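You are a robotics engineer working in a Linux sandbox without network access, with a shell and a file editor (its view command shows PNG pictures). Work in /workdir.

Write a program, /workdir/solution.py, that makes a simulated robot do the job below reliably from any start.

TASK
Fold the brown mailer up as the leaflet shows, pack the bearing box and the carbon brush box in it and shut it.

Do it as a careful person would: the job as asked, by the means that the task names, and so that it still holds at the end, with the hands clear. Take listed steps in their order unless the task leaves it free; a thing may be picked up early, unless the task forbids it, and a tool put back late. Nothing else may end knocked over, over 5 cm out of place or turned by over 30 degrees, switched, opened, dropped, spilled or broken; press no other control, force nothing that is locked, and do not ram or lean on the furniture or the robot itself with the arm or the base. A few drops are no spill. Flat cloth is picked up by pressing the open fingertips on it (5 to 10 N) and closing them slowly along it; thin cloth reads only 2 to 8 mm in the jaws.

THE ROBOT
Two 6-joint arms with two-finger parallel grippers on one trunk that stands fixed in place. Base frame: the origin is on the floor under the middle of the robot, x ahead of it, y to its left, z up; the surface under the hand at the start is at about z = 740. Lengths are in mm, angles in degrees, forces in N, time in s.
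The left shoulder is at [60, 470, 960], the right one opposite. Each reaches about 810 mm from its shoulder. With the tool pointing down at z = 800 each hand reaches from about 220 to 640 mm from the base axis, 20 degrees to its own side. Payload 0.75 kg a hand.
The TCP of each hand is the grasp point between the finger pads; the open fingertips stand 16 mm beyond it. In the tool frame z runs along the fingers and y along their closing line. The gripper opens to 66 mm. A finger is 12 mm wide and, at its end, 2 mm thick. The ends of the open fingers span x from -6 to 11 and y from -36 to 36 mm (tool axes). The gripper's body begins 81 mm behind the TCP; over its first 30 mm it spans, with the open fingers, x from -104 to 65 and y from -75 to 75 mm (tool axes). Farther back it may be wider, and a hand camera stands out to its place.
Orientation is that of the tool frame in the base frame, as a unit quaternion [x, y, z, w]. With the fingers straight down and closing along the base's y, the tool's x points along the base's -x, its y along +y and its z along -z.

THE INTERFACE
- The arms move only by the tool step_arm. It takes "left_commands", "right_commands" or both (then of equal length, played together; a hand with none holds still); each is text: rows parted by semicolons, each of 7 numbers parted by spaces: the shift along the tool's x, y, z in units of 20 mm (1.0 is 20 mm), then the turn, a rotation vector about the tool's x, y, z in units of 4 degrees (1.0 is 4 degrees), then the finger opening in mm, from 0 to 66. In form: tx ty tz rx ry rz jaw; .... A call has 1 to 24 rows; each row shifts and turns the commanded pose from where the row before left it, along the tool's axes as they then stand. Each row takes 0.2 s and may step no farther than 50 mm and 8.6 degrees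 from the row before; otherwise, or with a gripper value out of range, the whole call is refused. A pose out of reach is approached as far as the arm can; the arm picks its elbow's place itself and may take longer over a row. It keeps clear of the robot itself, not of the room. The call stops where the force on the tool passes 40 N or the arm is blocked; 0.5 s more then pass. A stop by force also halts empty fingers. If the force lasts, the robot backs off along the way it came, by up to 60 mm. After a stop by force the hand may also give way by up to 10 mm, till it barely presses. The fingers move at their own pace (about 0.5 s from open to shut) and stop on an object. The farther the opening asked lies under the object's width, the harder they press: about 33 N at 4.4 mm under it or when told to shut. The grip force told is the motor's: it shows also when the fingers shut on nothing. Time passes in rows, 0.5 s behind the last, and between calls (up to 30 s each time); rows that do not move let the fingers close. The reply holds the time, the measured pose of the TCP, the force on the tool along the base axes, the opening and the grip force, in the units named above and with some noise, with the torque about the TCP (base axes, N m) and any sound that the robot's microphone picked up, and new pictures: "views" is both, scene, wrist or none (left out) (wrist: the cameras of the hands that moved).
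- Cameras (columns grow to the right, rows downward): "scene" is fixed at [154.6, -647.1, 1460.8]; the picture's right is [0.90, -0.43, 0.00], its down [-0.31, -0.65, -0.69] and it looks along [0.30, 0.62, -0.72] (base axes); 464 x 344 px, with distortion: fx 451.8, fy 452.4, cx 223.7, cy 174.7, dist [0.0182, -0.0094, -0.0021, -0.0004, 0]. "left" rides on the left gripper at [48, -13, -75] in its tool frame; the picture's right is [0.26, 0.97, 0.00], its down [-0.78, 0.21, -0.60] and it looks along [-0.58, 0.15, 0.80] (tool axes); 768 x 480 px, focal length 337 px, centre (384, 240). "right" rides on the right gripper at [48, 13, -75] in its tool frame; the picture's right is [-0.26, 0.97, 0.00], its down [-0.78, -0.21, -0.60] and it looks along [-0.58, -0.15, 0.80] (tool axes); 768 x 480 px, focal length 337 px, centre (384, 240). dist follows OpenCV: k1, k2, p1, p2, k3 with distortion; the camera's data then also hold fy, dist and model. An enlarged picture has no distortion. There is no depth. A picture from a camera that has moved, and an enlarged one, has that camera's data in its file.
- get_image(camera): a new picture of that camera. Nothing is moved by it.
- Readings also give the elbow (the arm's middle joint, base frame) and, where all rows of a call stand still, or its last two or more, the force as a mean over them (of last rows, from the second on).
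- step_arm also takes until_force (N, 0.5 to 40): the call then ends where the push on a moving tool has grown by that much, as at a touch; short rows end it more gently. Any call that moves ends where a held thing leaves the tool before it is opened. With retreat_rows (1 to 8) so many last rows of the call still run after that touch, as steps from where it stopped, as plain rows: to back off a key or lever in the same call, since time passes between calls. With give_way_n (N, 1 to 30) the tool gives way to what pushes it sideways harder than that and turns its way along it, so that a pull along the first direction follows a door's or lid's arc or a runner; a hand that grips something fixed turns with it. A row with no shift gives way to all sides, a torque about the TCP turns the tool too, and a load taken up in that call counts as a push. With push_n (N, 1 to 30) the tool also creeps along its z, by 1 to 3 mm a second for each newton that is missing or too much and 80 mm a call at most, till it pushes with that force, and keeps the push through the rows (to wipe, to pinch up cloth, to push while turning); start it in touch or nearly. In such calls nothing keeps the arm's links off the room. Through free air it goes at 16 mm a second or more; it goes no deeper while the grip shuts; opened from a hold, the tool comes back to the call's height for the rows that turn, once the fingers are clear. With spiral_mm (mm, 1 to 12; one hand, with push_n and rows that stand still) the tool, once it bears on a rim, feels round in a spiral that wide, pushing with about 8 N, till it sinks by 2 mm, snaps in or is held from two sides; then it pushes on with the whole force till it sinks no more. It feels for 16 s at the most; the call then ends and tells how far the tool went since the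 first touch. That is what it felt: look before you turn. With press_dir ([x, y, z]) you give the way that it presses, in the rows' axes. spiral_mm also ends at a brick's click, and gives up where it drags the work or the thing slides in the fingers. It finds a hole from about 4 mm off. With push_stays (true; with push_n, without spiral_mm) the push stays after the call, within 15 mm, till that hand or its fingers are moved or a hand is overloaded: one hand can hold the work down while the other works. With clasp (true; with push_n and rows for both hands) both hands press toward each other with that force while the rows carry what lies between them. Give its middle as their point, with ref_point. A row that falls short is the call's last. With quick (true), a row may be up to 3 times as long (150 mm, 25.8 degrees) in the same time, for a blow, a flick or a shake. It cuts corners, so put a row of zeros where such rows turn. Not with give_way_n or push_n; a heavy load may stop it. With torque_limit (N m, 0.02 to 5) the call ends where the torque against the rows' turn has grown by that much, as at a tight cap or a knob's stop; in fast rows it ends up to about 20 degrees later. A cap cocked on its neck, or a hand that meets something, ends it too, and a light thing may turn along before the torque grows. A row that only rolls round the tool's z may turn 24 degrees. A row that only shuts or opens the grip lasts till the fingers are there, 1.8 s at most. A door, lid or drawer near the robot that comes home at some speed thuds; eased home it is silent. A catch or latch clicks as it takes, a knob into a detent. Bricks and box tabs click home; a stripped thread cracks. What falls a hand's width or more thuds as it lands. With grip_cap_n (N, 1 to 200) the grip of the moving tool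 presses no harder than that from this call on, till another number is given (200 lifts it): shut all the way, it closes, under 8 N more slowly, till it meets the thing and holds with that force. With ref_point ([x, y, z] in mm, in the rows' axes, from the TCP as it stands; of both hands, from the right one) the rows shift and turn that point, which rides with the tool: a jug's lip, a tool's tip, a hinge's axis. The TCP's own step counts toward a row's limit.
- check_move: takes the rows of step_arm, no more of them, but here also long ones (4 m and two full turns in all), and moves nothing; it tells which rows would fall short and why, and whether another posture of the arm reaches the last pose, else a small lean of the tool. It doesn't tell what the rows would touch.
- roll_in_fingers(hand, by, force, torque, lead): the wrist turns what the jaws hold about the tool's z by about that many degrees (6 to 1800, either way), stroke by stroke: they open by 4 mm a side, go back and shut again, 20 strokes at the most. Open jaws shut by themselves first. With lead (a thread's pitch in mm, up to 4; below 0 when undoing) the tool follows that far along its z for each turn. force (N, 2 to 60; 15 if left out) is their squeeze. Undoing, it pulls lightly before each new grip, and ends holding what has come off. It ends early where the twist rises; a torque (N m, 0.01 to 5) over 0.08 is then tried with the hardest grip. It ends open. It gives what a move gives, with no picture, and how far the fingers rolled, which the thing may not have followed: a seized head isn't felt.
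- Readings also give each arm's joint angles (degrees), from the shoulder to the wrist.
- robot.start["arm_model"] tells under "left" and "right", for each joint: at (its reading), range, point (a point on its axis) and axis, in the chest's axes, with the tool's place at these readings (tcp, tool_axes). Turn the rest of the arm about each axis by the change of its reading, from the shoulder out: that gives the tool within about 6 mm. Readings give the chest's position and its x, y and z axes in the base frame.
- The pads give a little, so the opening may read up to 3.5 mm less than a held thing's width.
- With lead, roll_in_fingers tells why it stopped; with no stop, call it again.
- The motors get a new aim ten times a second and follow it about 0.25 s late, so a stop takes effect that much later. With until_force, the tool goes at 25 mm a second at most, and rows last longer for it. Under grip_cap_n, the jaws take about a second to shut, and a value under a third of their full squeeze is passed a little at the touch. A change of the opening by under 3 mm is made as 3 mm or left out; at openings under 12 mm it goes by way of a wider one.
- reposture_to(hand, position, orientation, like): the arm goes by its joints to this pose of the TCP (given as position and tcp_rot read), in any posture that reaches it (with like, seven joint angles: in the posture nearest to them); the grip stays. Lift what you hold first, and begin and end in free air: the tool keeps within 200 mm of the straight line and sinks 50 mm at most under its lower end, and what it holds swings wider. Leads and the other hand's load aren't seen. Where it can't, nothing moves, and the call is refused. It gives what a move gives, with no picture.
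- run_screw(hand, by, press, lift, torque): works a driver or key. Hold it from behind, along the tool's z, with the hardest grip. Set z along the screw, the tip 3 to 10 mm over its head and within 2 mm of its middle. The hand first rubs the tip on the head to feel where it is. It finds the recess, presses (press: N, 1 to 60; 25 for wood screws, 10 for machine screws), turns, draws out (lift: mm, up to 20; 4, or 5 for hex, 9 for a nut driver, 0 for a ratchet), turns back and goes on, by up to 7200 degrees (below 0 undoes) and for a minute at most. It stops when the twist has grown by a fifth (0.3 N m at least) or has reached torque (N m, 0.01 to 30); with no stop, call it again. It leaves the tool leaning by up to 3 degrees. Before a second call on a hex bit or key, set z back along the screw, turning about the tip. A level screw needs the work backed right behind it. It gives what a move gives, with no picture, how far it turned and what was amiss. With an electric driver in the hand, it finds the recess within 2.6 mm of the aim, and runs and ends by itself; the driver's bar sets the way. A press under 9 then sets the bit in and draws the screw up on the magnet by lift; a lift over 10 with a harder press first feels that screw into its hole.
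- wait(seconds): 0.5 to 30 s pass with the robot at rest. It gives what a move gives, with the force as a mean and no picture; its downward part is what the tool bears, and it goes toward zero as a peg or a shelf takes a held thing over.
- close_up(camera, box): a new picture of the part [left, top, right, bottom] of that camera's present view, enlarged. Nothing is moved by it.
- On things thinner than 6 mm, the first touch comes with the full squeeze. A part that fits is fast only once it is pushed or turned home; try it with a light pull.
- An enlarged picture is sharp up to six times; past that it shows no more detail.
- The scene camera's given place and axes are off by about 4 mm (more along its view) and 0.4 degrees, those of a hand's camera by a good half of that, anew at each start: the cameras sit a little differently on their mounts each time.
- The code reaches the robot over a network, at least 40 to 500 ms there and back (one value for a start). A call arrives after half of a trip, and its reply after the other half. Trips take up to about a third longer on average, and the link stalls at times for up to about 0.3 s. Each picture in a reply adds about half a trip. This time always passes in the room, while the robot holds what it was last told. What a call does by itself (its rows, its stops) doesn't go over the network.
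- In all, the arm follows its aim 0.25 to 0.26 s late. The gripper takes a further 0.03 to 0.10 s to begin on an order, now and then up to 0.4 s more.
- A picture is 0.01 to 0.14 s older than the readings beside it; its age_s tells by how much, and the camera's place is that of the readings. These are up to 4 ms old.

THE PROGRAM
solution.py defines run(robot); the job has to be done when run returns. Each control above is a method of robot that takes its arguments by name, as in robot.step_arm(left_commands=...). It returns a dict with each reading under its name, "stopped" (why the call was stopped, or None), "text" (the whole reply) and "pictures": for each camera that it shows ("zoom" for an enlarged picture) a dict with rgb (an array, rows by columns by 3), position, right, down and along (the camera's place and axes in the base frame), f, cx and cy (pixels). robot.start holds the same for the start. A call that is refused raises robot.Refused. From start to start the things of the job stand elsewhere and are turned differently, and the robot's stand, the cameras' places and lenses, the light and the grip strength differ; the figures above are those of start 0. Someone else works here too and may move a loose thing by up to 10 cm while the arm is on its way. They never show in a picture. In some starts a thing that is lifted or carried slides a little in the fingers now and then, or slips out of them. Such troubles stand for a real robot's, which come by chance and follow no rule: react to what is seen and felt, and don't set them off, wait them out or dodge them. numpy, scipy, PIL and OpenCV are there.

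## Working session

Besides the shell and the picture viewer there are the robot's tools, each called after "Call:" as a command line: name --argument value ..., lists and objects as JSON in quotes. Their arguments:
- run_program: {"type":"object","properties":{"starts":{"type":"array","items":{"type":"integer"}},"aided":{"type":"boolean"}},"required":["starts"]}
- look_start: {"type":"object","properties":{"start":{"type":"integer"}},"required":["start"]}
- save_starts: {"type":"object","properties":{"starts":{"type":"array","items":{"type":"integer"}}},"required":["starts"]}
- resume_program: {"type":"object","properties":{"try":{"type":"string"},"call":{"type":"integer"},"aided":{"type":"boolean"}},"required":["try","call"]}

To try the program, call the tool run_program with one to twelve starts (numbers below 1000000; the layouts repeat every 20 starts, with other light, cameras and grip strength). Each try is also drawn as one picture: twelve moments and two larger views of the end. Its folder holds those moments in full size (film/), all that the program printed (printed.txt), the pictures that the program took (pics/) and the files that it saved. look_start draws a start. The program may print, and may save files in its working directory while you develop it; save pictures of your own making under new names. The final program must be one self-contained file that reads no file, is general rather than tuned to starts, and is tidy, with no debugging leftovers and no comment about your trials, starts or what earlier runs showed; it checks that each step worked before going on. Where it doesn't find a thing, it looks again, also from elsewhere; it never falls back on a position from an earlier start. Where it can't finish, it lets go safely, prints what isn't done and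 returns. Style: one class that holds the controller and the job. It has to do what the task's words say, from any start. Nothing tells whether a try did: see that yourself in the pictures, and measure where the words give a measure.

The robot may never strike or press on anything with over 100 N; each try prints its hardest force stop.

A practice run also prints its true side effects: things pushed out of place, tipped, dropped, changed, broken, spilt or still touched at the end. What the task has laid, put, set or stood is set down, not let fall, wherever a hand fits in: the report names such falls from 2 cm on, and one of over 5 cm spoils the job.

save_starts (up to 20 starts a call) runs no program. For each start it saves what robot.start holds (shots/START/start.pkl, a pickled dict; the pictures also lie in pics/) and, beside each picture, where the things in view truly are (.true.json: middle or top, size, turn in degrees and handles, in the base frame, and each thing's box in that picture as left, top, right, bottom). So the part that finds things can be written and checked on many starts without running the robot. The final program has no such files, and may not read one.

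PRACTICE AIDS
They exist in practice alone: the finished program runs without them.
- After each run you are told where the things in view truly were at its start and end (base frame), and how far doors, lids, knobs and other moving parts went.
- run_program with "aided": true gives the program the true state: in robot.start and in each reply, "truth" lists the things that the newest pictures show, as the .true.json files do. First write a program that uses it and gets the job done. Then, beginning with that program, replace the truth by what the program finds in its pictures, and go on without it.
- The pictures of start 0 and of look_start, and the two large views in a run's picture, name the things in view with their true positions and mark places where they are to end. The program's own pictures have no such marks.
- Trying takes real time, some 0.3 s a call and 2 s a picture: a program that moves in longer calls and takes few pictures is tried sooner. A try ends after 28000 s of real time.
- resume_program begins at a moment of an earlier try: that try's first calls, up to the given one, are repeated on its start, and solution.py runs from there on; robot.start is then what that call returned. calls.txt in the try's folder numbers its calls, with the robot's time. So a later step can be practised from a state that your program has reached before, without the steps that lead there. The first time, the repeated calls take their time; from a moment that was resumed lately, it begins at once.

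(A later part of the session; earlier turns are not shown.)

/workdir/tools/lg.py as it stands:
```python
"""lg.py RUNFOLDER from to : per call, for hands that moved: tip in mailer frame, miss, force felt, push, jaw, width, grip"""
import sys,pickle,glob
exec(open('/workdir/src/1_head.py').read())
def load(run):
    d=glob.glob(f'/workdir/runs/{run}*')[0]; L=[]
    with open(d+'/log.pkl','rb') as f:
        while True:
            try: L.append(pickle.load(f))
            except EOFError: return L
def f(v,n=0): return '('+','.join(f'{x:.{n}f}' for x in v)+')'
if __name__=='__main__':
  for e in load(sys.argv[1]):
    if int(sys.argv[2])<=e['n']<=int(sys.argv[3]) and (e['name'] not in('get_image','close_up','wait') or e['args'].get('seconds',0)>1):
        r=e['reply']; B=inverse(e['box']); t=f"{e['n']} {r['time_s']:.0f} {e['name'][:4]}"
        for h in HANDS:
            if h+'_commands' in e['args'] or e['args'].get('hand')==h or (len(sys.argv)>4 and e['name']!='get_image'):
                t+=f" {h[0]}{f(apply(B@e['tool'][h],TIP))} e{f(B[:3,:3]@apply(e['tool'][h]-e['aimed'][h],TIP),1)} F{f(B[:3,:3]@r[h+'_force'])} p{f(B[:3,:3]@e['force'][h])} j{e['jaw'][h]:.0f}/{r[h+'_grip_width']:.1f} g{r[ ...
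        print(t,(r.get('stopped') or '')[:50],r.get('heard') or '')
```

```bash
cd /workdir; python3 tools/lg.py 067_start17 694 734 all | cut -c1-200; ls runs/067_start17/my | grep jpg | tail -32 | tr '\n' ' '
```

```text
694 1126 step l(-26,-24,7) e(1.8,1.1,2.2) F(-1,-2,1) p(0,0,0) j0/0.0 g16 r(225,-50,269) e(1.1,-1.4,3.1) F(-0,0,-0) p(0,0,0) j66/66.0 g0  
695 1128 step l(-29,-26,5) e(-1.0,-1.0,-0.1) F(10,4,16) p(0,0,-20) j0/0.0 g17 r(225,-50,269) e(1.1,-1.4,3.2) F(-0,1,-1) p(0,0,0) j66/66.0 g0  
696 1129 step l(-29,-26,5) e(-1.2,-1.1,-0.1) F(10,8,22) p(0,0,-26) j0/0.0 g16 r(225,-50,269) e(1.1,-1.4,3.3) F(-0,1,-1) p(0,0,0) j66/66.0 g0  
697 1132 repo l(-29,-26,5) e(-1.5,-1.5,-0.0) F(11,7,24) p(0,0,-26) j0/0.0 g16 r(198,-3,93) e(-0.5,-0.2,0.2) F(2,-3,1) p(0,0,0) j66/66.0 g0  
698 1134 step l(-30,-27,5) e(-1.7,-1.6,-0.0) F(11,8,24) p(0,0,-26) j0/0.0 g17 r(174,-4,17) e(-0.8,-0.9,0.7) F(3,-3,0) p(0,0,0) j66/66.0 g0  
699 1136 step l(-30,-27,5) e(-1.8,-1.7,-0.1) F(9,6,24) p(0,0,-26) j0/0.0 g16 r(170,-4,16) e(1.5,-0.9,-0.0) F(2,-4,1) p(0,0,0) j66/66.0 g0  
701 1138 step l(-30,-27,5) e(-2.0,-1.8,-0.1) F(9,6,24) p(0,0,-26) j0/0.0 g17 r(154,-5,48) e(0.8,-0.3,-1.0) F(2,-0,-4) p(0,0,0) j60/60.5 g1  
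703 1140 step l(-30,-27,5) e(-2.4,-1.5,-0.1) F(8,5,25) p(0,0,-26) j0/0.0 g16 r(127,-7,78) e(2.9,0.8,-2.3) F(3,0,-1) p(0,0,0) j40/40.2 g1  
705 1143 step l(-31,-27,5) e(-2.6,-1.6,-0.2) F(8,6,24) p(0,0,-26) j0/0.0 g16 r(86,-10,95) e(0.8,0.5,1.1) F(5,-4,2) p(0,0,0) j26/26.5 g1  
707 1146 step l(-31,-27,5) e(-2.7,-1.8,-0.2) F(8,5,24) p(0,0,-26) j0/0.0 g16 r(44,-9,89) e(-0.6,0.7,3.0) F(5,-4,1) p(0,0,0) j26/26.5 g0  
709 1152 step l(-31,-27,5) e(-2.8,-2.2,-0.1) F(7,4,24) p(0,0,-26) j0/0.0 g16 r(196,-16,41) e(-0.3,-0.3,1.3) F(3,-3,2) p(0,0,0) j66/66.0 g0  
710 1154 step l(-31,-27,5) e(-2.9,-2.2,-0.1) F(8,5,24) p(0,0,-26) j0/0.0 g17 r(154,-14,66) e(-1.1,-0.3,0.7) F(3,-4,1) p(-1,-0,-0) j66/66.0 g0  
712 1157 step l(-31,-27,5) e(-3.1,-2.2,-0.1) F(5,4,26) p(0,0,-26) j0/0.0 g16 r(113,-14,66) e(-0.0,-2.7,-0.4) F(6,-1,2) p(-3,0,-5) j66/65.5 g0  
714 1159 step l(-31,-27,5) e(-3.2,-2.3,-0.1) F(7,5,23) p(0,0,-26) j0/0.0 g16 r(107,-13,58) e(-0.1,-2.5,-0.0) F(4,-3,8) p(-0,0,-8) j66/66.0 g0  
716 1161 step l(-31,-27,5) e(-3.2,-2.3,-0.1) F(7,4,23) p(0,0,-26) j0/0.0 g17 r(109,-13,46) e(4.1,-2.2,-1.7) F(-2,-1,7) p(4,-0,-7) j66/66.0 g0  
718 1164 step l(-31,-27,5) e(-3.2,-2.3,-0.1) F(6,4,23) p(0,0,-26) j0/0.0 g17 r(108,-12,44) e(2.8,-0.7,3.3) F(-2,-2,10) p(5,-0,-5) j66/66.0 g0  
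720 1166 step l(-31,-27,5) e(-3.3,-2.4,-0.1) F(6,3,25) p(0,0,-26) j0/0.0 g16 r(86,-11,22) e(4.2,0.5,-0.5) F(3,-3,3) p(3,0,-3) j48/48.2 g0  
722 1168 step l(-31,-28,5) e(-3.4,-2.5,-0.1) F(7,5,23) p(0,0,-26) j0/0.0 g17 r(82,-11,21) e(-2.2,0.2,5.7) F(1,-3,5) p(3,0,-1) j26/27.0 g2  
724 1170 step l(-31,-27,5) e(-3.1,-2.2,0.6) F(-1,-1,1) p(0,0,-26) j0/0.0 g0 r(81,-11,22) e(-5.2,0.3,6.6) F(-0,-1,6) p(0,0,0) j3/20.0 g18 stopped in row 2 (left hand): the force on the too 
725 1171 step l(-32,-28,5) e(-0.9,-0.7,-0.2) F(-1,-1,0) p(0,0,0) j0/0.0 g0 r(81,-11,22) e(0.0,0.0,0.0) F(-0,1,4) p(0,0,0) j3/19.8 g18  
726 1173 step l(-27,-26,27) e(3.8,0.8,10.1) F(2,1,-3) p(0,0,0) j0/0.0 g0 r(81,-11,22) e(-0.1,0.0,0.1) F(-1,0,2) p(0,0,0) j3/19.5 g17  
727 1174 step l(-52,-30,132) e(2.7,2.5,10.9) F(3,3,-1) p(0,0,0) j0/0.0 g0 r(81,-11,22) e(0.1,-0.0,0.1) F(-0,1,3) p(0,0,0) j3/19.2 g17  
728 1176 step l(-53,-30,132) e(2.0,2.1,10.8) F(4,2,-2) p(0,0,0) j0/0.0 g0 r(77,-9,31) e(-3.5,1.8,9.1) F(-3,3,-2) p(0,0,0) j31/31.8 g1  
729 1177 step l(-53,-30,132) e(1.7,2.0,10.9) F(3,3,-2) p(0,0,0) j0/0.0 g0 r(76,-9,44) e(-4.7,2.0,10.2) F(1,-1,-3) p(0,0,0) j31/31.8 g1  
730 1179 step l(-53,-30,132) e(1.1,2.0,10.8) F(3,2,-2) p(0,0,0) j0/0.0 g0 r(77,-10,152) e(-2.4,0.7,10.1) F(-0,-0,-3) p(0,0,0) j31/32.2 g2  
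731 1182 repo l(-229,-22,267) e(-0.3,0.9,1.3) F(2,3,-1) p(0,0,0) j0/0.0 g0 r(76,-10,154) e(-3.1,1.1,12.2) F(1,0,-3) p(0,0,0) j31/32.0 g1  
732 1183 step l(-229,-23,269) e(0.0,0.5,2.4) F(1,2,-1) p(0,0,0) j66/66.0 g0 r(76,-10,155) e(-3.5,1.0,12.8) F(-1,1,-2) p(0,0,0) j31/32.0 g2  
733 1188 repo l(-230,-23,268) e(-0.5,0.1,2.2) F(0,2,-1) p(0,0,0) j66/66.0 g0 r(225,-48,267) e(-0.2,0.8,1.2) F(-0,4,-0) p(0,0,0) j31/31.2 g0  
734 1189 step l(-230,-23,268) e(-0.5,-0.1,2.2) F(2,2,-0) p(0,0,0) j66/66.0 g0 r(226,-47,267) e(0.4,0.9,0.9) F(-1,4,-1) p(0,0,0) j66/66.0 g0  
0662_zoom.jpg 0671_left.jpg 0673_right.jpg 0677_right.jpg 0686_left.jpg 0688_right.jpg 0693_right.jpg 0700_zoom.jpg 0702_zoom.jpg 0704_zoom.jpg 0706_zoom.jpg 0708_zoom.jpg 0711_zoom.jpg 0713_zoom.jpg 0715_zoom.jpg 0717_zoom.jpg 0719_zoom.jpg 0721_zoom.jpg 0723_zoom.jpg 0736_left.jpg 0738_right.jpg 0741_left.jpg 0744_right.jpg 0750_left.jpg 0752_right.jpg 0757_left.jpg 0765_left.jpg 0767_right.jpg 0770_left.jpg 0773_right.jpg 0779_left.jpg 0781_right.jpg 
```

```bash
cd /workdir && wc -l src/* && ls tools
```

```text
  274 src/1_head.py
  165 src/2_see.py
  305 src/3_arms.py
  123 src/4_sight.py
  481 src/5_job.py
   97 src/dev_hooks.py
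 1445 total
a1.py
a2.py
build.py
cal1.py
cal2.py
cal3.py
dry.py
dry2.py
dv.sh
ed.py
env.py
force.py
geo.py
grip.py
kp.py
lag.py
lag2.py
lg.py
log.py
mont.py
pv.py
rect.py
smoke.py
strain.py
top.py
v.py
vant.py
```

```bash
cd /workdir && cat src/1_head.py src/3_arms.py
```

```text
"""Folds the brown mailer, packs the bearing box and the carbon brush box in it and shuts it.

Lengths are in mm, angles in degrees, forces in N. The mailer's frame has its origin under the middle of its floor,
X along its long side and Y toward its lid. Moves at the mailer are written for the right hand and mirrored for the left.
"""
import re
from contextlib import suppress
from functools import partial
from itertools import product

import cv2
import numpy as np
from scipy import ndimage

HANDS = ("left", "right")
OTHER = dict(left="right", right="left")
SIDE = dict(left=-1, right=1)
EX, EY, EZ = np.eye(3)
NO_FORCE = np.zeros(3)
TABLE = 740.0
# The edge of the robot's own stand (x and z).
STAND = 178.0, 833.0


class Failed(Exception):
    """Something did not go as meant."""


# -------------------------------------------------------------------- geometry

def vec(*values):
    return np.array(values, float)


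def unit(v):
    return np.asarray(v, float) / np.linalg.norm(v)


def cos_sin(degrees):
    return np.cos(np.radians(degrees)), np.sin(np.radians(degrees))


def wrap(degrees):
    return (degrees + 180) % 360 - 180


def angle_from(a, b, axis):
    return np.degrees(np.arctan2(np.cross(a, b) @ axis, a @ b))


def turn(degrees):
    """Rotation matrix of a rotation vector."""
    return cv2.Rodrigues(np.radians(np.asarray(degrees, float)))[0]


def turn_of(R):
    """Rotation vector of a rotation matrix."""
    if np.trace(R) > 2.9:
        w = vec(R[2, 1] - R[1, 2], R[0, 2] - R[2, 0], R[1, 0] - R[0, 1]) / 2
        s = np.linalg.norm(w)
        return np.degrees(w * (np.arcsin(s) / s if s > 1e-9 else 1))
    return np.degrees(cv2.Rodrigues(np.ascontiguousarray(R))[0].ravel())


def square(M):
    u, _, v = np.linalg.svd(np.asarray(M, float))
    return u @ v


def from_quaternion(q):
    q = unit(q) * (1 if q[3] >= 0 else -1)
    s = np.linalg.norm(q[:3])
    return turn(q[:3] / max(s, 1e-12) * np.degrees(2 * np.arctan2(s, q[3])))


def to_quaternion(R):
    w = np.radians(turn_of(R))
    a = np.linalg.norm(w)
    return np.r_[w / max(a, 1e-12) * np.sin(a / 2), np.cos(a / 2)]


def frame(R=np.eye(3), p=(0, 0, 0)):
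    T = np.eye(4)
    T[:3, :3], T[:3, 3] = R, p
    return T


def on_bench(x, y, yaw):
    return frame(turn(EZ * yaw), (x, y, TABLE))


def place_of(T):
    return T[0, 3], T[1, 3], np.degrees(np.arctan2(T[1, 0], T[0, 0]))


def nudge(x):
    """Frame of a shift x[:3] and a turn x[3:6]."""
    return frame(turn(x[3:6]), x[:3])


def offset_of(T):
    return np.r_[T[:3, 3], turn_of(T[:3, :3])]


def inverse(T):
    return frame(T[:3, :3].T, -T[:3, :3].T @ T[:3, 3])


def apply(T, points):
    return np.asarray(points, float) @ T[:3, :3].T + T[:3, 3]


def about(axis, point, degrees):
    R = turn(axis * degrees)
    return frame(R, point - R @ point)


def blend(A, B, f):
    return frame(A[:3, :3] @ turn(f * turn_of(A[:3, :3].T @ B[:3, :3])), A[:3, 3] + f * (B[:3, 3] - A[:3, 3]))


def near(A, B, mm, degrees):
    gap = offset_of(inverse(A) @ B)
    return np.linalg.norm(gap[:3] / mm) < 1 and np.linalg.norm(gap[3:]) < degrees


def heading(azimuth, tilt):
    """Direction that leans by tilt from straight down toward azimuth."""
    (c, s), (down, out) = cos_sin(azimuth), cos_sin(tilt)
    return vec(out * c, out * s, -down)


def lean(azimuth, tilt):
    """Way of the fingers when the wrist lies toward azimuth from their tips, tilt from straight above."""
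    return heading(azimuth + 180, tilt)


def aim(z, x):
    """Axes with z as given and x as near as can be to the one given."""
    y = unit(np.cross(z, x))
    return np.stack([np.cross(y, unit(z)), y, unit(z)], 1)


def above(waypoint, up, back=0):
    """The waypoint raised, and drawn back along the fingers, without its push."""
    return frame(p=up * EZ) @ waypoint[0] @ frame(p=-back * EZ), waypoint[1], NO_FORCE


def looking(hand, eye, target, up):
    """Waypoint from which the hand's camera, at eye and on top, sees the target between the open fingertips."""
    mount = MOUNT[hand][:3, 3]
    R = aim(np.subtract(target, eye), up) @ aim(TIP - mount, EX).T
    return frame(R, eye - R @ mount), 66, NO_FORCE


def keys_from(keys, start):
    """The rows from where their first number passes start, led by a row for that place."""
    first = [np.interp(start, [key[0] for key in keys], column) for column in zip(*keys)]
    return [(start, *first[1:])] + [key for key in keys if key[0] > start + 3]


# -------------------------------------------------------------------- the gripper and the arms

JOINTS = [0, 1, 3, 4, 5, 6]
TIP = vec(5, 0, 16)
WRIST = vec(0, 0, -184)
# The gripper as blocks in the tool's frame (x, y and z from and to): fingers, rail, two cameras and wrist.
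BLOCKS = np.array([(-8, 16, -40, 40, -10, 16), (-27, 29, -60, 60, -72, -10), (-30, 30, -75, 75, -103, -72),
                   (38, 65, -28, 28, -98, -68), (-118, -30, -21, 21, -140, -90), (-35, 35, -38, 38, -215, -103)], float)
SHELL = np.array([(x, y, z) for b in BLOCKS
                  for x in np.linspace(*b[:2], 3) for y in np.linspace(*b[2:4], 4) for z in np.linspace(*b[4:], 3)])
BODY = SHELL[72:180]
MOUNT = {hand: frame(aim([-0.5777, -0.1548 * s, 0.8014], [-0.2588 * s, 0.9659, 0]), [47.6, 12.8 * s, -74.5])
         for hand, s in SIDE.items()}
# Spread of an arm's errors: joint zeros, foot, camera mount, length of upper arm and forearm.
ARM_SPREAD = np.r_[1.5, 1.0, 1.0, 3, 3, 3, 4, 4, 4, 0.5, 0.5, 0.5, 3, 3, 3, 0.25, 0.25, 0.25, 1.5, 1.5]
# How far each joint sags and how far its friction holds it back: unloaded, and for each N m of load.
SAG = np.array([[0, 0.135, 0, 0, 0, -0.1], [0, 0.136, 0.074, 0.54, 0.26, 3.7]])
FRICTION = np.array([[0.19, 0.546, 0.46, 0.2, 0.23, 0.23], [0, 0.066, 0, 0, 0.08, 0]])
# Stiffness of the joints, N m a degree.
STIFFNESS = np.radians([130.0, 265.0, 250.0, 60.0, 115.0, 30.0])
# The force reading, friction included, that a push is kept under.
MOST_READING = 36.0
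# From where the right camera views the blank to calibrate its arm: the eye, the spot that it sees from the blank's
# middle, and the azimuth of the picture's top.
VANTAGES = [((450, -300, 290), (-30, -90), 135), ((230, -270, 170), (-30, 0), 165), ((340, -40, 170), (90, -30), -165),
            ((260, -50, 190), (90, -90), -60), ((270, -210, 170), (90, -90), -30), ((280, 70, 290), (90, -30), 30),
            ((400, 10, 160), (-30, 0), 30), ((450, -260, 150), (-30, 0), -75)]


# -------------------------------------------------------------------- the things

BOARD = 3.0
# The right half of the blank: for each panel the one it hangs on, a point of its crease, the way it lies from there,
# and its outline.
HALF_BLANK = {
    "floor": (None, (0, 0), (0, 0), [(93.2, -56.5), (93.2, 56.5)]),
    "front": ("floor", (0, -56.5), (0, -1), [(2, -100.7), (7.6, -103.8), (10.8, -111.4), (90, -111.4), (90, -56.5)]),
    "back": ("floor", (0, 56.5), (0, 1), [(90, 56.5), (90, 111.7)]),
    "lid": ("back", (0, 111.7), (0, 1), [(82, 111.7), (82, 221.1)]),
    "tuck": ("lid", (0, 221.1), (0, 1), [(77.3, 221.1), (77.3, 247.5), (75.6, 256), (70.8, 263), (63.7, 267.8), (55.3, 269.8)]),
    "wing": ("lid", (82, 0), (1, 0), [(82, 114.3), (89, 115.3), (96, 118.5), (104, 125.5), (114, 137), (127.5, 160.5),
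                                      (127.5, 198), (82, 214.5)]),
    "front ear": ("front", (90, 0), (1, 0), [(90, -109), (116.5, -107.5), (142, -93.5), (142, -63.5), (138, -59.6), (90, -59.6)]),
    "back ear": ("back", (90, 0), (1, 0), [(90, 59.6), (138, 59.6), (142, 63.5), (142, 93.5), (116.5, 107.5), (90, 109)]),
    "outer": ("floor", (93.2, 0), (1, 0), [(93.2, -57.7), (148.3, -57.7), (148.3, 57.7), (93.2, 57.7)]),
    "top": ("outer", (148.3, 0), (1, 0), [(148.3, -54), (155.1, -53.6), (155.1, 53.6), (148.3, 54)]),
    "inner": ("top", (155.1, 0), (1, 0), [(155.1, -53.6), (207.4, -50.7), (207.4, -41), (210.2, -40), (210.2, -20), (207.4, -19),
                                          (207.4, 19), (210.2, 20), (210.2, 40), (207.4, 41), (207.4, 50.7), (155.1, 53.6)]),
}


def blank_panels():
    """All panels by name, each after the one it hangs on: (parent, point of the crease, its axis, outline)."""
    panels = {}
    for name, (parent, point, way, outline) in HALF_BLANK.items():
        right = np.array([(x, y, 0.63 * BOARD) for x, y in outline])
        left = (right * (-1, 1, 1))[::-1]
        if not way[0]:
            panels[name] = parent, vec(*point, BOARD / 2), np.cross((*way, 0), EZ), np.r_[right, left]
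            continue
        for hand, corners in zip(HANDS, (left, right)):
            panels[f"{hand} {name}"] = (parent if parent in panels else f"{hand} {parent}",
                                        vec(SIDE[hand] * point[0], 0, BOARD / 2), -SIDE[hand] * EY, corners)
    return panels


def make_shape(panels, thickness, colour):
    """A thing of hinged slabs, with its corners, points along its edges and points all over it, each led by its slab's number."""
    names, corners, edges, spots = list(panels), [], [], []
    carries = np.eye(len(names))
    for k, (parent, _, _, outline) in enumerate(panels.values()):
        if parent:
            carries[k] += carries[names.index(parent)]
        middle = outline.mean(0)
        for a, b in zip(outline, np.roll(outline, -1, 0)):
            length = np.linalg.norm(b - a)
            n = max(1, int(length / 4))
            corners.append((k, *a))
            edges += [(k, *(a + (b - a) * (i + 0.5) / n), *unit(b - a)) for i in range(n)]
            spots += [(k, *(middle + (p - middle) * f)) for p in np.linspace(a, b, int(length / 22) + 2)[1:] for f in (0.5, 1)]
    return dict(panels=panels, thickness=thickness, colour=colour, carries=carries,
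                corners=np.array(corners), edges=np.array(edges), spots=np.array(spots))


def small_box(width, length, height, colour):
    outline = np.array([(x * width, y * length, height) for x, y in ((1, -1), (1, 1), (-1, 1), (-1, -1))]) / 2
    return make_shape({"body": (None, np.zeros(3), np.zeros(3), outline)}, height, colour) | dict(size=vec(width, length, height))


MAILER = make_shape(blank_panels(), BOARD, "brown")
# For each small box its shape, the hand on whose side it lies and its place on the mailer's floor.
GOODS = {"bearing box": (small_box(52, 52, 18, "blue"), "left", (-27, 3)),
         "carbon brush box": (small_box(42, 85, 17, "orange"), "right", (34, 4))}


def fold(angles, shape=MAILER):
    """For each panel, the frame that takes it from the flat blank to where these angles of the creases put it."""
    frames = {}
    for name, (parent, point, axis, _) in shape["panels"].items():
        frames[name] = frames[parent] @ about(axis, point, angles.get(name, 0.0)) if parent else np.eye(4)
    return frames


def placed(frames, rows):
    """The points in rows, each moved by the frame whose number leads its row."""
    T = np.array(list(frames))[rows[:, 0].astype(int)]
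    return np.einsum("nij,nj->ni", T[:, :3, :3], rows[:, 1:4]) + T[:, :3, 3]


def surface(angles):
    return placed(fold(angles).values(), MAILER["spots"])


# -------------------------------------------------------------------- the robot

class MailerPacker:
    """The controller of both arms and the job.

    A waypoint is a frame of the tool in the base frame, the opening that the jaws are told, and a force to push with.
    """

    def __init__(self, robot):
        self.robot, self.reply, self.model = robot, dict(robot.start), {}
        chest = vec(0, 0, round(robot.start["chest position"][2]))
        for hand in HANDS:
            arm = robot.start["arm_model"][hand]
            self.model[hand] = dict(zero=np.array(arm["at"])[JOINTS], range=np.array(arm["range"])[JOINTS],
                                    points=np.array(arm["point"])[JOINTS] + chest, axes=[unit(arm["axis"][j]) for j in JOINTS],
                                    tool=frame(square(np.array(arm["tool_axes"]).T), arm["tcp"] + chest))
        self.errors = {hand: np.zeros(len(ARM_SPREAD)) for hand in HANDS}
        self.bias = {hand: np.zeros(6) for hand in HANDS}
        self.way = {hand: np.zeros(6) for hand in HANDS}
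        self.jaw = {hand: 66.0 for hand in HANDS}
        self.command, self.goal, self.sprung, self.force = {}, {}, {}, {}
        self.halt()
        self.box, self.site, self.sites, self.lead, self.bench = on_bench(370, 0, -90), None, {}, None, []
        self.angles = dict.fromkeys(MAILER["panels"], 0.0)
        self.seen = dict(self.angles)
        self.grey, self.views, self.parked, self.goods = {}, {}, {}, {}
        self.calibrated, self.cleared, self.clicks, self.tries = False, set(), 0, 0

    # ---------------------------------------------------------------- the arms' model

    def chain(self, hand, q, errors=None):
        """The tool's frame, the joints' axes and points on them: as the motors reckon, or with the arm's errors."""
        model, T, axes, points = self.model[hand], np.eye(4), np.zeros((6, 3)), np.zeros((6, 3))
        if errors is not None:
            q, middle = q + errors[:6], frame(p=(350, 0, 800))
            T = middle @ nudge(errors[6:12]) @ inverse(middle)
        for j, (axis, point) in enumerate(zip(model["axes"], model["points"])):
            if errors is not None and j in (2, 4):
                T = T @ frame(p=unit(point - model["points"][j // 2]) * errors[17 + j // 2])
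            axes[j], points[j] = T[:3, :3] @ axis, apply(T, point)
            T = T @ about(axis, point, q[j] - model["zero"][j])
        return T @ model["tool"], axes, points

    def solve(self, hand, T, q):
        """Joint readings near q that truly bring the tool to T, or None."""
        low, high = self.model[hand]["range"].T
        for _ in range(40):
            now, axes, points = self.chain(hand, q, self.errors[hand])
            miss = np.r_[T[:3, 3] - now[:3, 3], 3 * turn_of(T[:3, :3] @ now[:3, :3].T)]
            if np.abs(miss).max() < 0.02:
                return q if np.all((q > low + 3) & (q < high - 3)) else None
            J = np.c_[np.radians(np.cross(axes, now[:3, 3] - points)), 3 * axes].T
            step = np.linalg.solve(J.T @ J + 1e-3 * np.eye(6), J.T @ miss)
            q = q + step * min(1, 15 / np.abs(step).max())
        return None

    def joints(self, hand):
        """The joint readings, sharpened by the finer reading of the tool's place."""
        q = np.array(self.reply[hand + "_joint angles"])[JOINTS]
        T, axes, points = self.chain(hand, q)
        J = np.radians(np.cross(axes, T[:3, 3] - points))
        return q + J @ np.linalg.solve(J.T @ J + 6 * np.eye(3), np.array(self.reply[hand + "_position"]) - T[:3, 3])

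    def tool(self, hand):
        """Where the tool truly is."""
        return self.chain(hand, self.joints(hand), self.errors[hand])[0]

    def aimed(self, hand):
        """Where the tool was last meant to go."""
        return self.chain(hand, self.goal[hand], self.errors[hand])[0]

    def eye(self, hand, q, errors):
        return self.chain(hand, q, errors)[0] @ nudge(errors[12:18]) @ MOUNT[hand]

    def order(self, hand, q, force):
        """Makes q the arm's goal; gives the command that brings it there against its weight, its friction and a push."""
        T, axes, points = self.chain(hand, q)

        def levers(at):
            return np.cross(axes, at - points) / 1000

        masses = (1.0, 1, points[1:3].mean(0)), (0.94, 2, points[2:5:2].mean(0)), (1.125, 5, apply(T, [-10, 0, -110]))
        weight = sum((np.arange(6) <= joint) * -9.81 * kg * levers(at)[:, 2] for kg, joint, at in masses)
        push = levers(apply(T, TIP)) @ force
        sprung = q + push / STIFFNESS
        self.way[hand] = np.clip(self.way[hand] + (sprung - self.sprung[hand]) / 0.06, -1, 1)
        self.goal[hand], self.sprung[hand], self.force[hand] = q, sprung, force
        friction = self.way[hand] * (FRICTION[0] + FRICTION[1] * np.abs(weight - push))
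        reading = force + np.linalg.lstsq(np.c_[levers(apply(T, TIP)), axes], friction * STIFFNESS, rcond=0.01)[0][:3]
        excess = np.clip((np.linalg.norm(reading) - MOST_READING) / (np.linalg.norm(force) + 1e-9), 0, 0.5)
        return self.chain(hand, sprung + friction - excess * push / STIFFNESS - SAG[0] - SAG[1] * weight - self.bias[hand])[0]

    # ---------------------------------------------------------------- moving

    def call(self, name, **arguments):
        try:
            reply = getattr(self.robot, name)(**arguments)
        except self.robot.Refused as refusal:
            self.halt()
            raise Failed(f"a call was refused: {refusal}")
        self.reply.update(reply)
        self.clicks += str(reply.get("heard")).count("click")
        return reply

    def halt(self):
        """After a stop, both arms hold the pose that they are in."""
        for hand in HANDS:
            self.command[hand] = frame(from_quaternion(self.reply[hand + "_tcp_rot"]), self.reply[hand + "_position"])
            self.goal[hand] = self.sprung[hand] = self.joints(hand)
            self.force[hand] = NO_FORCE

    def swing(self, hand, q):
        """Goes by the joints to q."""
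        T = self.command[hand] = self.order(hand, q, NO_FORCE)
        reply = self.call("reposture_to", hand=hand, position=T[:3, 3].tolist(), orientation=to_quaternion(T[:3, :3]).tolist(),
                          like=np.insert(q, 2, 0).tolist())
        if reply["stopped"]:
            self.halt()
            raise Failed(f"the {hand} arm was stopped: {reply['stopped']}")

    def track(self, hand, waypoints, step):
        """Rows of joint readings, jaw and force along straight lines through the waypoints."""
        q, here, before, rows = self.goal[hand], self.aimed(hand), self.force[hand], []
        for T, jaw, force in waypoints:
            gap = offset_of(inverse(here) @ T)
            count = int(np.ceil(max(np.linalg.norm(gap[:3]) / step, np.linalg.norm(gap[3:]) / min(5.0, step * 0.6),
                                    np.linalg.norm(force - before) / 6, 1e-3)))
            for part in np.linspace(0, 1, count + 1)[1:]:
                after = self.solve(hand, blend(here, T, part), q)
                if after is None or np.abs(after - q).max() > 60:
                    raise Failed(f"the {hand} hand can't reach {np.round(T[:3, 3])}")
                rows += [(row, jaw, before + (force - before) * part)
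                         for row in np.linspace(q, after, int(np.abs(after - q).max() / 12) + 2)[1:]]
                q = after
            here, before = T, force
        return rows

    def play(self, tracks, gripping=False, **options):
        """Runs the tracks of one hand or both; when gripping, only as long as the hold lasts. Tells if they ran to their end."""
        texts, sources, commands = {hand: [] for hand in tracks}, [], []
        for k in range(max(map(len, tracks.values()))):
            orders = {}
            for hand, rows in tracks.items():
                q, self.jaw[hand], force = rows[min(k, len(rows) - 1)]
                orders[hand] = self.order(hand, q, force)
            gaps = np.array([offset_of(inverse(self.command[hand]) @ T) for hand, T in orders.items()])
            for left in range(int((np.linalg.norm(gaps.reshape(-1, 2, 3), axis=2) / (48, 8.2)).max()) + 1, 0, -1):
                for hand, T in orders.items():
                    after = blend(self.command[hand], T, 1 / left)
                    gap, self.command[hand] = offset_of(inverse(self.command[hand]) @ after), after
                    texts[hand].append(" ".join(f"{value:.5f}" for value in (*gap[:3] / 20, *gap[3:] / 4, self.jaw[hand])))
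                sources.append(k)
                commands.append(dict(self.command))
        for k in range(0, len(sources), 24):
            reply = self.call("step_arm", **{hand + "_commands": ";".join(rows[k:k + 24]) for hand, rows in texts.items()}, **options)
            if reply["stopped"] or "out of reach" in reply["text"]:
                tracks = {hand: [(self.goal[hand], self.jaw[hand], self.force[hand])] for hand in HANDS} | tracks
                self.halt()
                if not reply["stopped"]:
                    self.command = commands[:k + 24][-1]
                    raise Failed("a move was out of reach")
                row = re.search(r"row (\d+)", reply["stopped"])
                if not row or "left the tool" not in reply["stopped"]:
                    raise Failed(f"a move was stopped: {reply['stopped']}")
                done = sources[k + int(row[1]) - 1]
                return not gripping and self.play({hand: rows[min(done, len(rows) - 1):] for hand, rows in tracks.items()}, **options)
        return True

    def move(self, hand, waypoints, step=25, stay=0, **options):
        """Moves a hand through the waypoints by so many mm a row, and stays at the last one for so many rows."""
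        rows = self.track(hand, waypoints, step)
        return self.play({hand: rows + rows[-1:] * stay}, **options)

    def sweep(self, hand, pose, keys, step=10):
        """Moves a hand through the waypoints that pose makes of rows of numbers, which pass evenly through the keys."""
        for a, b in zip(keys, keys[1:]):
            self.move(hand, [pose(*row) for row in np.linspace(a, b, 5)[1:]], step)

    def settle(self, hand):
        """In free air: learns the joints' bias and corrects until the fingertips are where they were meant to be."""
        goal = self.goal[hand]
        for _ in range(3):
            if np.linalg.norm(apply(self.tool(hand) - self.aimed(hand), TIP)) < 0.8:
                return
            q = self.sprung[hand] = self.joints(hand)
            self.bias[hand] = np.clip(self.bias[hand] + 0.3 * np.clip(q - goal, -0.3, 0.3), -0.25, 0.25)
            self.play({hand: [(goal, self.jaw[hand], NO_FORCE)]})

    def bear(self, hand, waypoint, weight, along=NO_FORCE, **options):
        """Goes to the waypoint bearing down with that weight, and corrects the push by what the last move felt."""
        push, felt = -self.force[hand][2], self.reply[hand + "_force"][2]
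        push = np.clip(push + 0.6 * (weight - felt), weight - 7, weight + 11) if push else 0.8 * weight
        return self.move(hand, [(*waypoint[:2], along - push * EZ)], 2.5, **options)

    def press(self, hand, waypoint, most):
        """Pushes down harder until the fingertips are as low as the waypoint."""
        T, jaw, force = waypoint
        for _ in range(5):
            high = apply(self.tool(hand) - T, TIP)[2]
            if high < 1 or force[2] <= -most:
                return
            force = vec(*force[:2], max(-most, force[2] - min(1.3 * high, 7)))
            self.move(hand, [(T, jaw, force)])

    def withdraw(self, hand):
        """Stops pushing, lifts the fingertips a little and draws them back."""
        here = self.aimed(hand), self.jaw[hand], NO_FORCE
        self.move(hand, [here, above(here, 12)], 5)
        self.move(hand, [above(here, 50, 70)])

    def grip(self, hand):
        """The width of what the jaws squeeze; 0 if they don't."""
        return self.reply[hand + "_grip_width"] if self.reply[hand + "_finger_force"] > 1.5 else 0

    # ---------------------------------------------------------------- finding ways

    def at(self, hand, tip, z, x, jaw=0.0, finger=None, force=NO_FORCE):
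        """Waypoint with a fingertip at tip, all in the mailer's frame; finger points to the side of the one that is meant."""
        mirror = vec(SIDE[hand], 1, 1)
        R = aim(mirror * z, mirror * x)
        point = TIP + (0 if finger is None else EY * np.sign(R[:, 1] @ (mirror * finger)) * jaw / 2)
        return self.box @ frame(R, mirror * tip - R @ point), jaw, self.box[:3, :3] @ (mirror * force)

    def point(self, hand, tip, azimuth, tilt, roll=0, force=NO_FORCE):
        """Waypoint with the shut fingertips at tip and the wrist toward azimuth; unrolled, the camera is underneath."""
        z = lean(azimuth, tilt)
        return self.at(hand, tip, z, turn(-z * roll) @ heading(azimuth, 90), force=force)

    def posture(self, hand, waypoints):
        """Joint readings at the first waypoint from which the arm can pass through them all, or None."""
        T, side = waypoints[0][0], SIDE[hand]
        _, shoulder, elbow, _, wrist, _ = self.model[hand]["points"]
        upper, fore, line = np.linalg.norm(elbow - shoulder), np.linalg.norm(wrist - elbow), apply(T, WRIST) - shoulder
        length, level = min(np.linalg.norm(line), upper + fore - 1), unit(np.cross(EZ, line))
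        dip = np.arccos(min(1, (length ** 2 + fore ** 2 - upper ** 2) / (2 * length * fore)))
        forearm = turn(level * np.degrees(dip)) @ unit(line)
        hinge = unit(np.cross(forearm, T[:3, 2]))
        roll, pitch = side * angle_from(level, hinge, forearm), angle_from(forearm, T[:3, 2], hinge)
        spin = side * angle_from(hinge, T[:3, 1], T[:3, 2])
        for flip in (0, 180) if abs(roll) < 100 else (180, 0):
            q = first = self.solve(hand, T, vec(45, 30, 100, wrap(roll + flip), -pitch if flip else pitch, wrap(spin + flip)))
            for waypoint in waypoints[1:]:
                q = None if q is None else self.solve(hand, waypoint[0], q)
            if q is not None:
                return first
        return None

    def strain(self, hand, waypoints):
        """By how many mm the waypoints overstretch the arm or bring the gripper too near the robot's stand."""
        frames = [waypoint[0] for waypoint in waypoints]
        reach = max(np.linalg.norm((apply(T, WRIST) - self.model[hand]["points"][0])[:2]) for T in frames)
        return max(reach - 540, 16 - min((apply(T, BODY)[:, ::2] - STAND).max(1).min() for T in frames))

    def best_way(self, ways, course):
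        """Of the ways (hand first) to run a course, the one that strains the arm least."""
        for way in sorted(ways, key=lambda way: self.strain(way[0], course(*way))):
            if self.posture(way[0], course(*way)) is not None:
                return way
        raise Failed("no hand can reach the work")

    def obstacles(self, hand):
        """Points on the mailer, as last seen and as it is expected, and points on the other arm."""
        T, _, joints = self.chain(OTHER[hand], self.goal[OTHER[hand]], self.errors[OTHER[hand]])
        return (apply(self.box, np.unique(np.r_[surface(self.seen), surface(self.angles)].round(), axis=0)),
                np.r_[apply(T, SHELL), np.linspace(joints[2], joints[4], 12)])

    def room(self, hand, q, obstacles):
        """How far the arm at q keeps from what lies on the bench, and from each set of points."""
        T, _, joints = self.chain(hand, q, self.errors[hand])
        wrist, forearm = joints[4], joints[2] - joints[4]
        gaps = [apply(T, SHELL)[:, 2].min() - TABLE - 30]
        for points in obstacles:
            local = apply(inverse(T), points)[:, None]
            gripper = np.linalg.norm(local - np.clip(local, BLOCKS[:, ::2], BLOCKS[:, 1::2]), axis=2).min()
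            along = np.clip((points - wrist) @ forearm / (forearm @ forearm), 0, 1)
            gaps.append(min(gripper, np.linalg.norm(points - wrist - along[:, None] * forearm, axis=1).min() - 40))
        return np.array(gaps)

    def travel(self, hand, waypoints):
        """Swings to the first of the waypoints, if need be by way of places higher up and farther out."""
        start, goal, obstacles = self.goal[hand], self.posture(hand, waypoints), self.obstacles(hand)
        if goal is None:
            raise Failed(f"the {hand} hand can't reach its work")
        need = np.minimum(28, np.minimum(self.room(hand, start, obstacles), self.room(hand, goal, obstacles)) - 3)

        def detours(q):
            T = self.chain(hand, q, self.errors[hand])[0]
            found = [self.solve(hand, frame(p=(x, -SIDE[hand] * y, z)) @ T, q)
                     for x, y, z in ((0, 0, 70), (-20, 100, 50), (-50, 50, 160), (-30, 210, 110))]
            return [[]] + [[q] for q in found if q is not None]

        def slack(route):
            legs = [np.linspace(a, b, int(np.abs(b - a).max() / 5) + 2) for a, b in zip([start] + route, route)]
            return min((self.room(hand, q, obstacles) - need).min() for q in np.concatenate(legs))

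        best, route = slack([goal]), [goal]
        if best < 0:
            for other in sorted((a + b + [goal] for a, b in product(detours(start), detours(goal))), key=len)[1:]:
                best, route = max((best, route), (slack(other), other), key=lambda found: found[0])
                if best >= 0:
                    break
        self.parked.pop(hand, None)
        for q in route:
            self.swing(hand, q)
```

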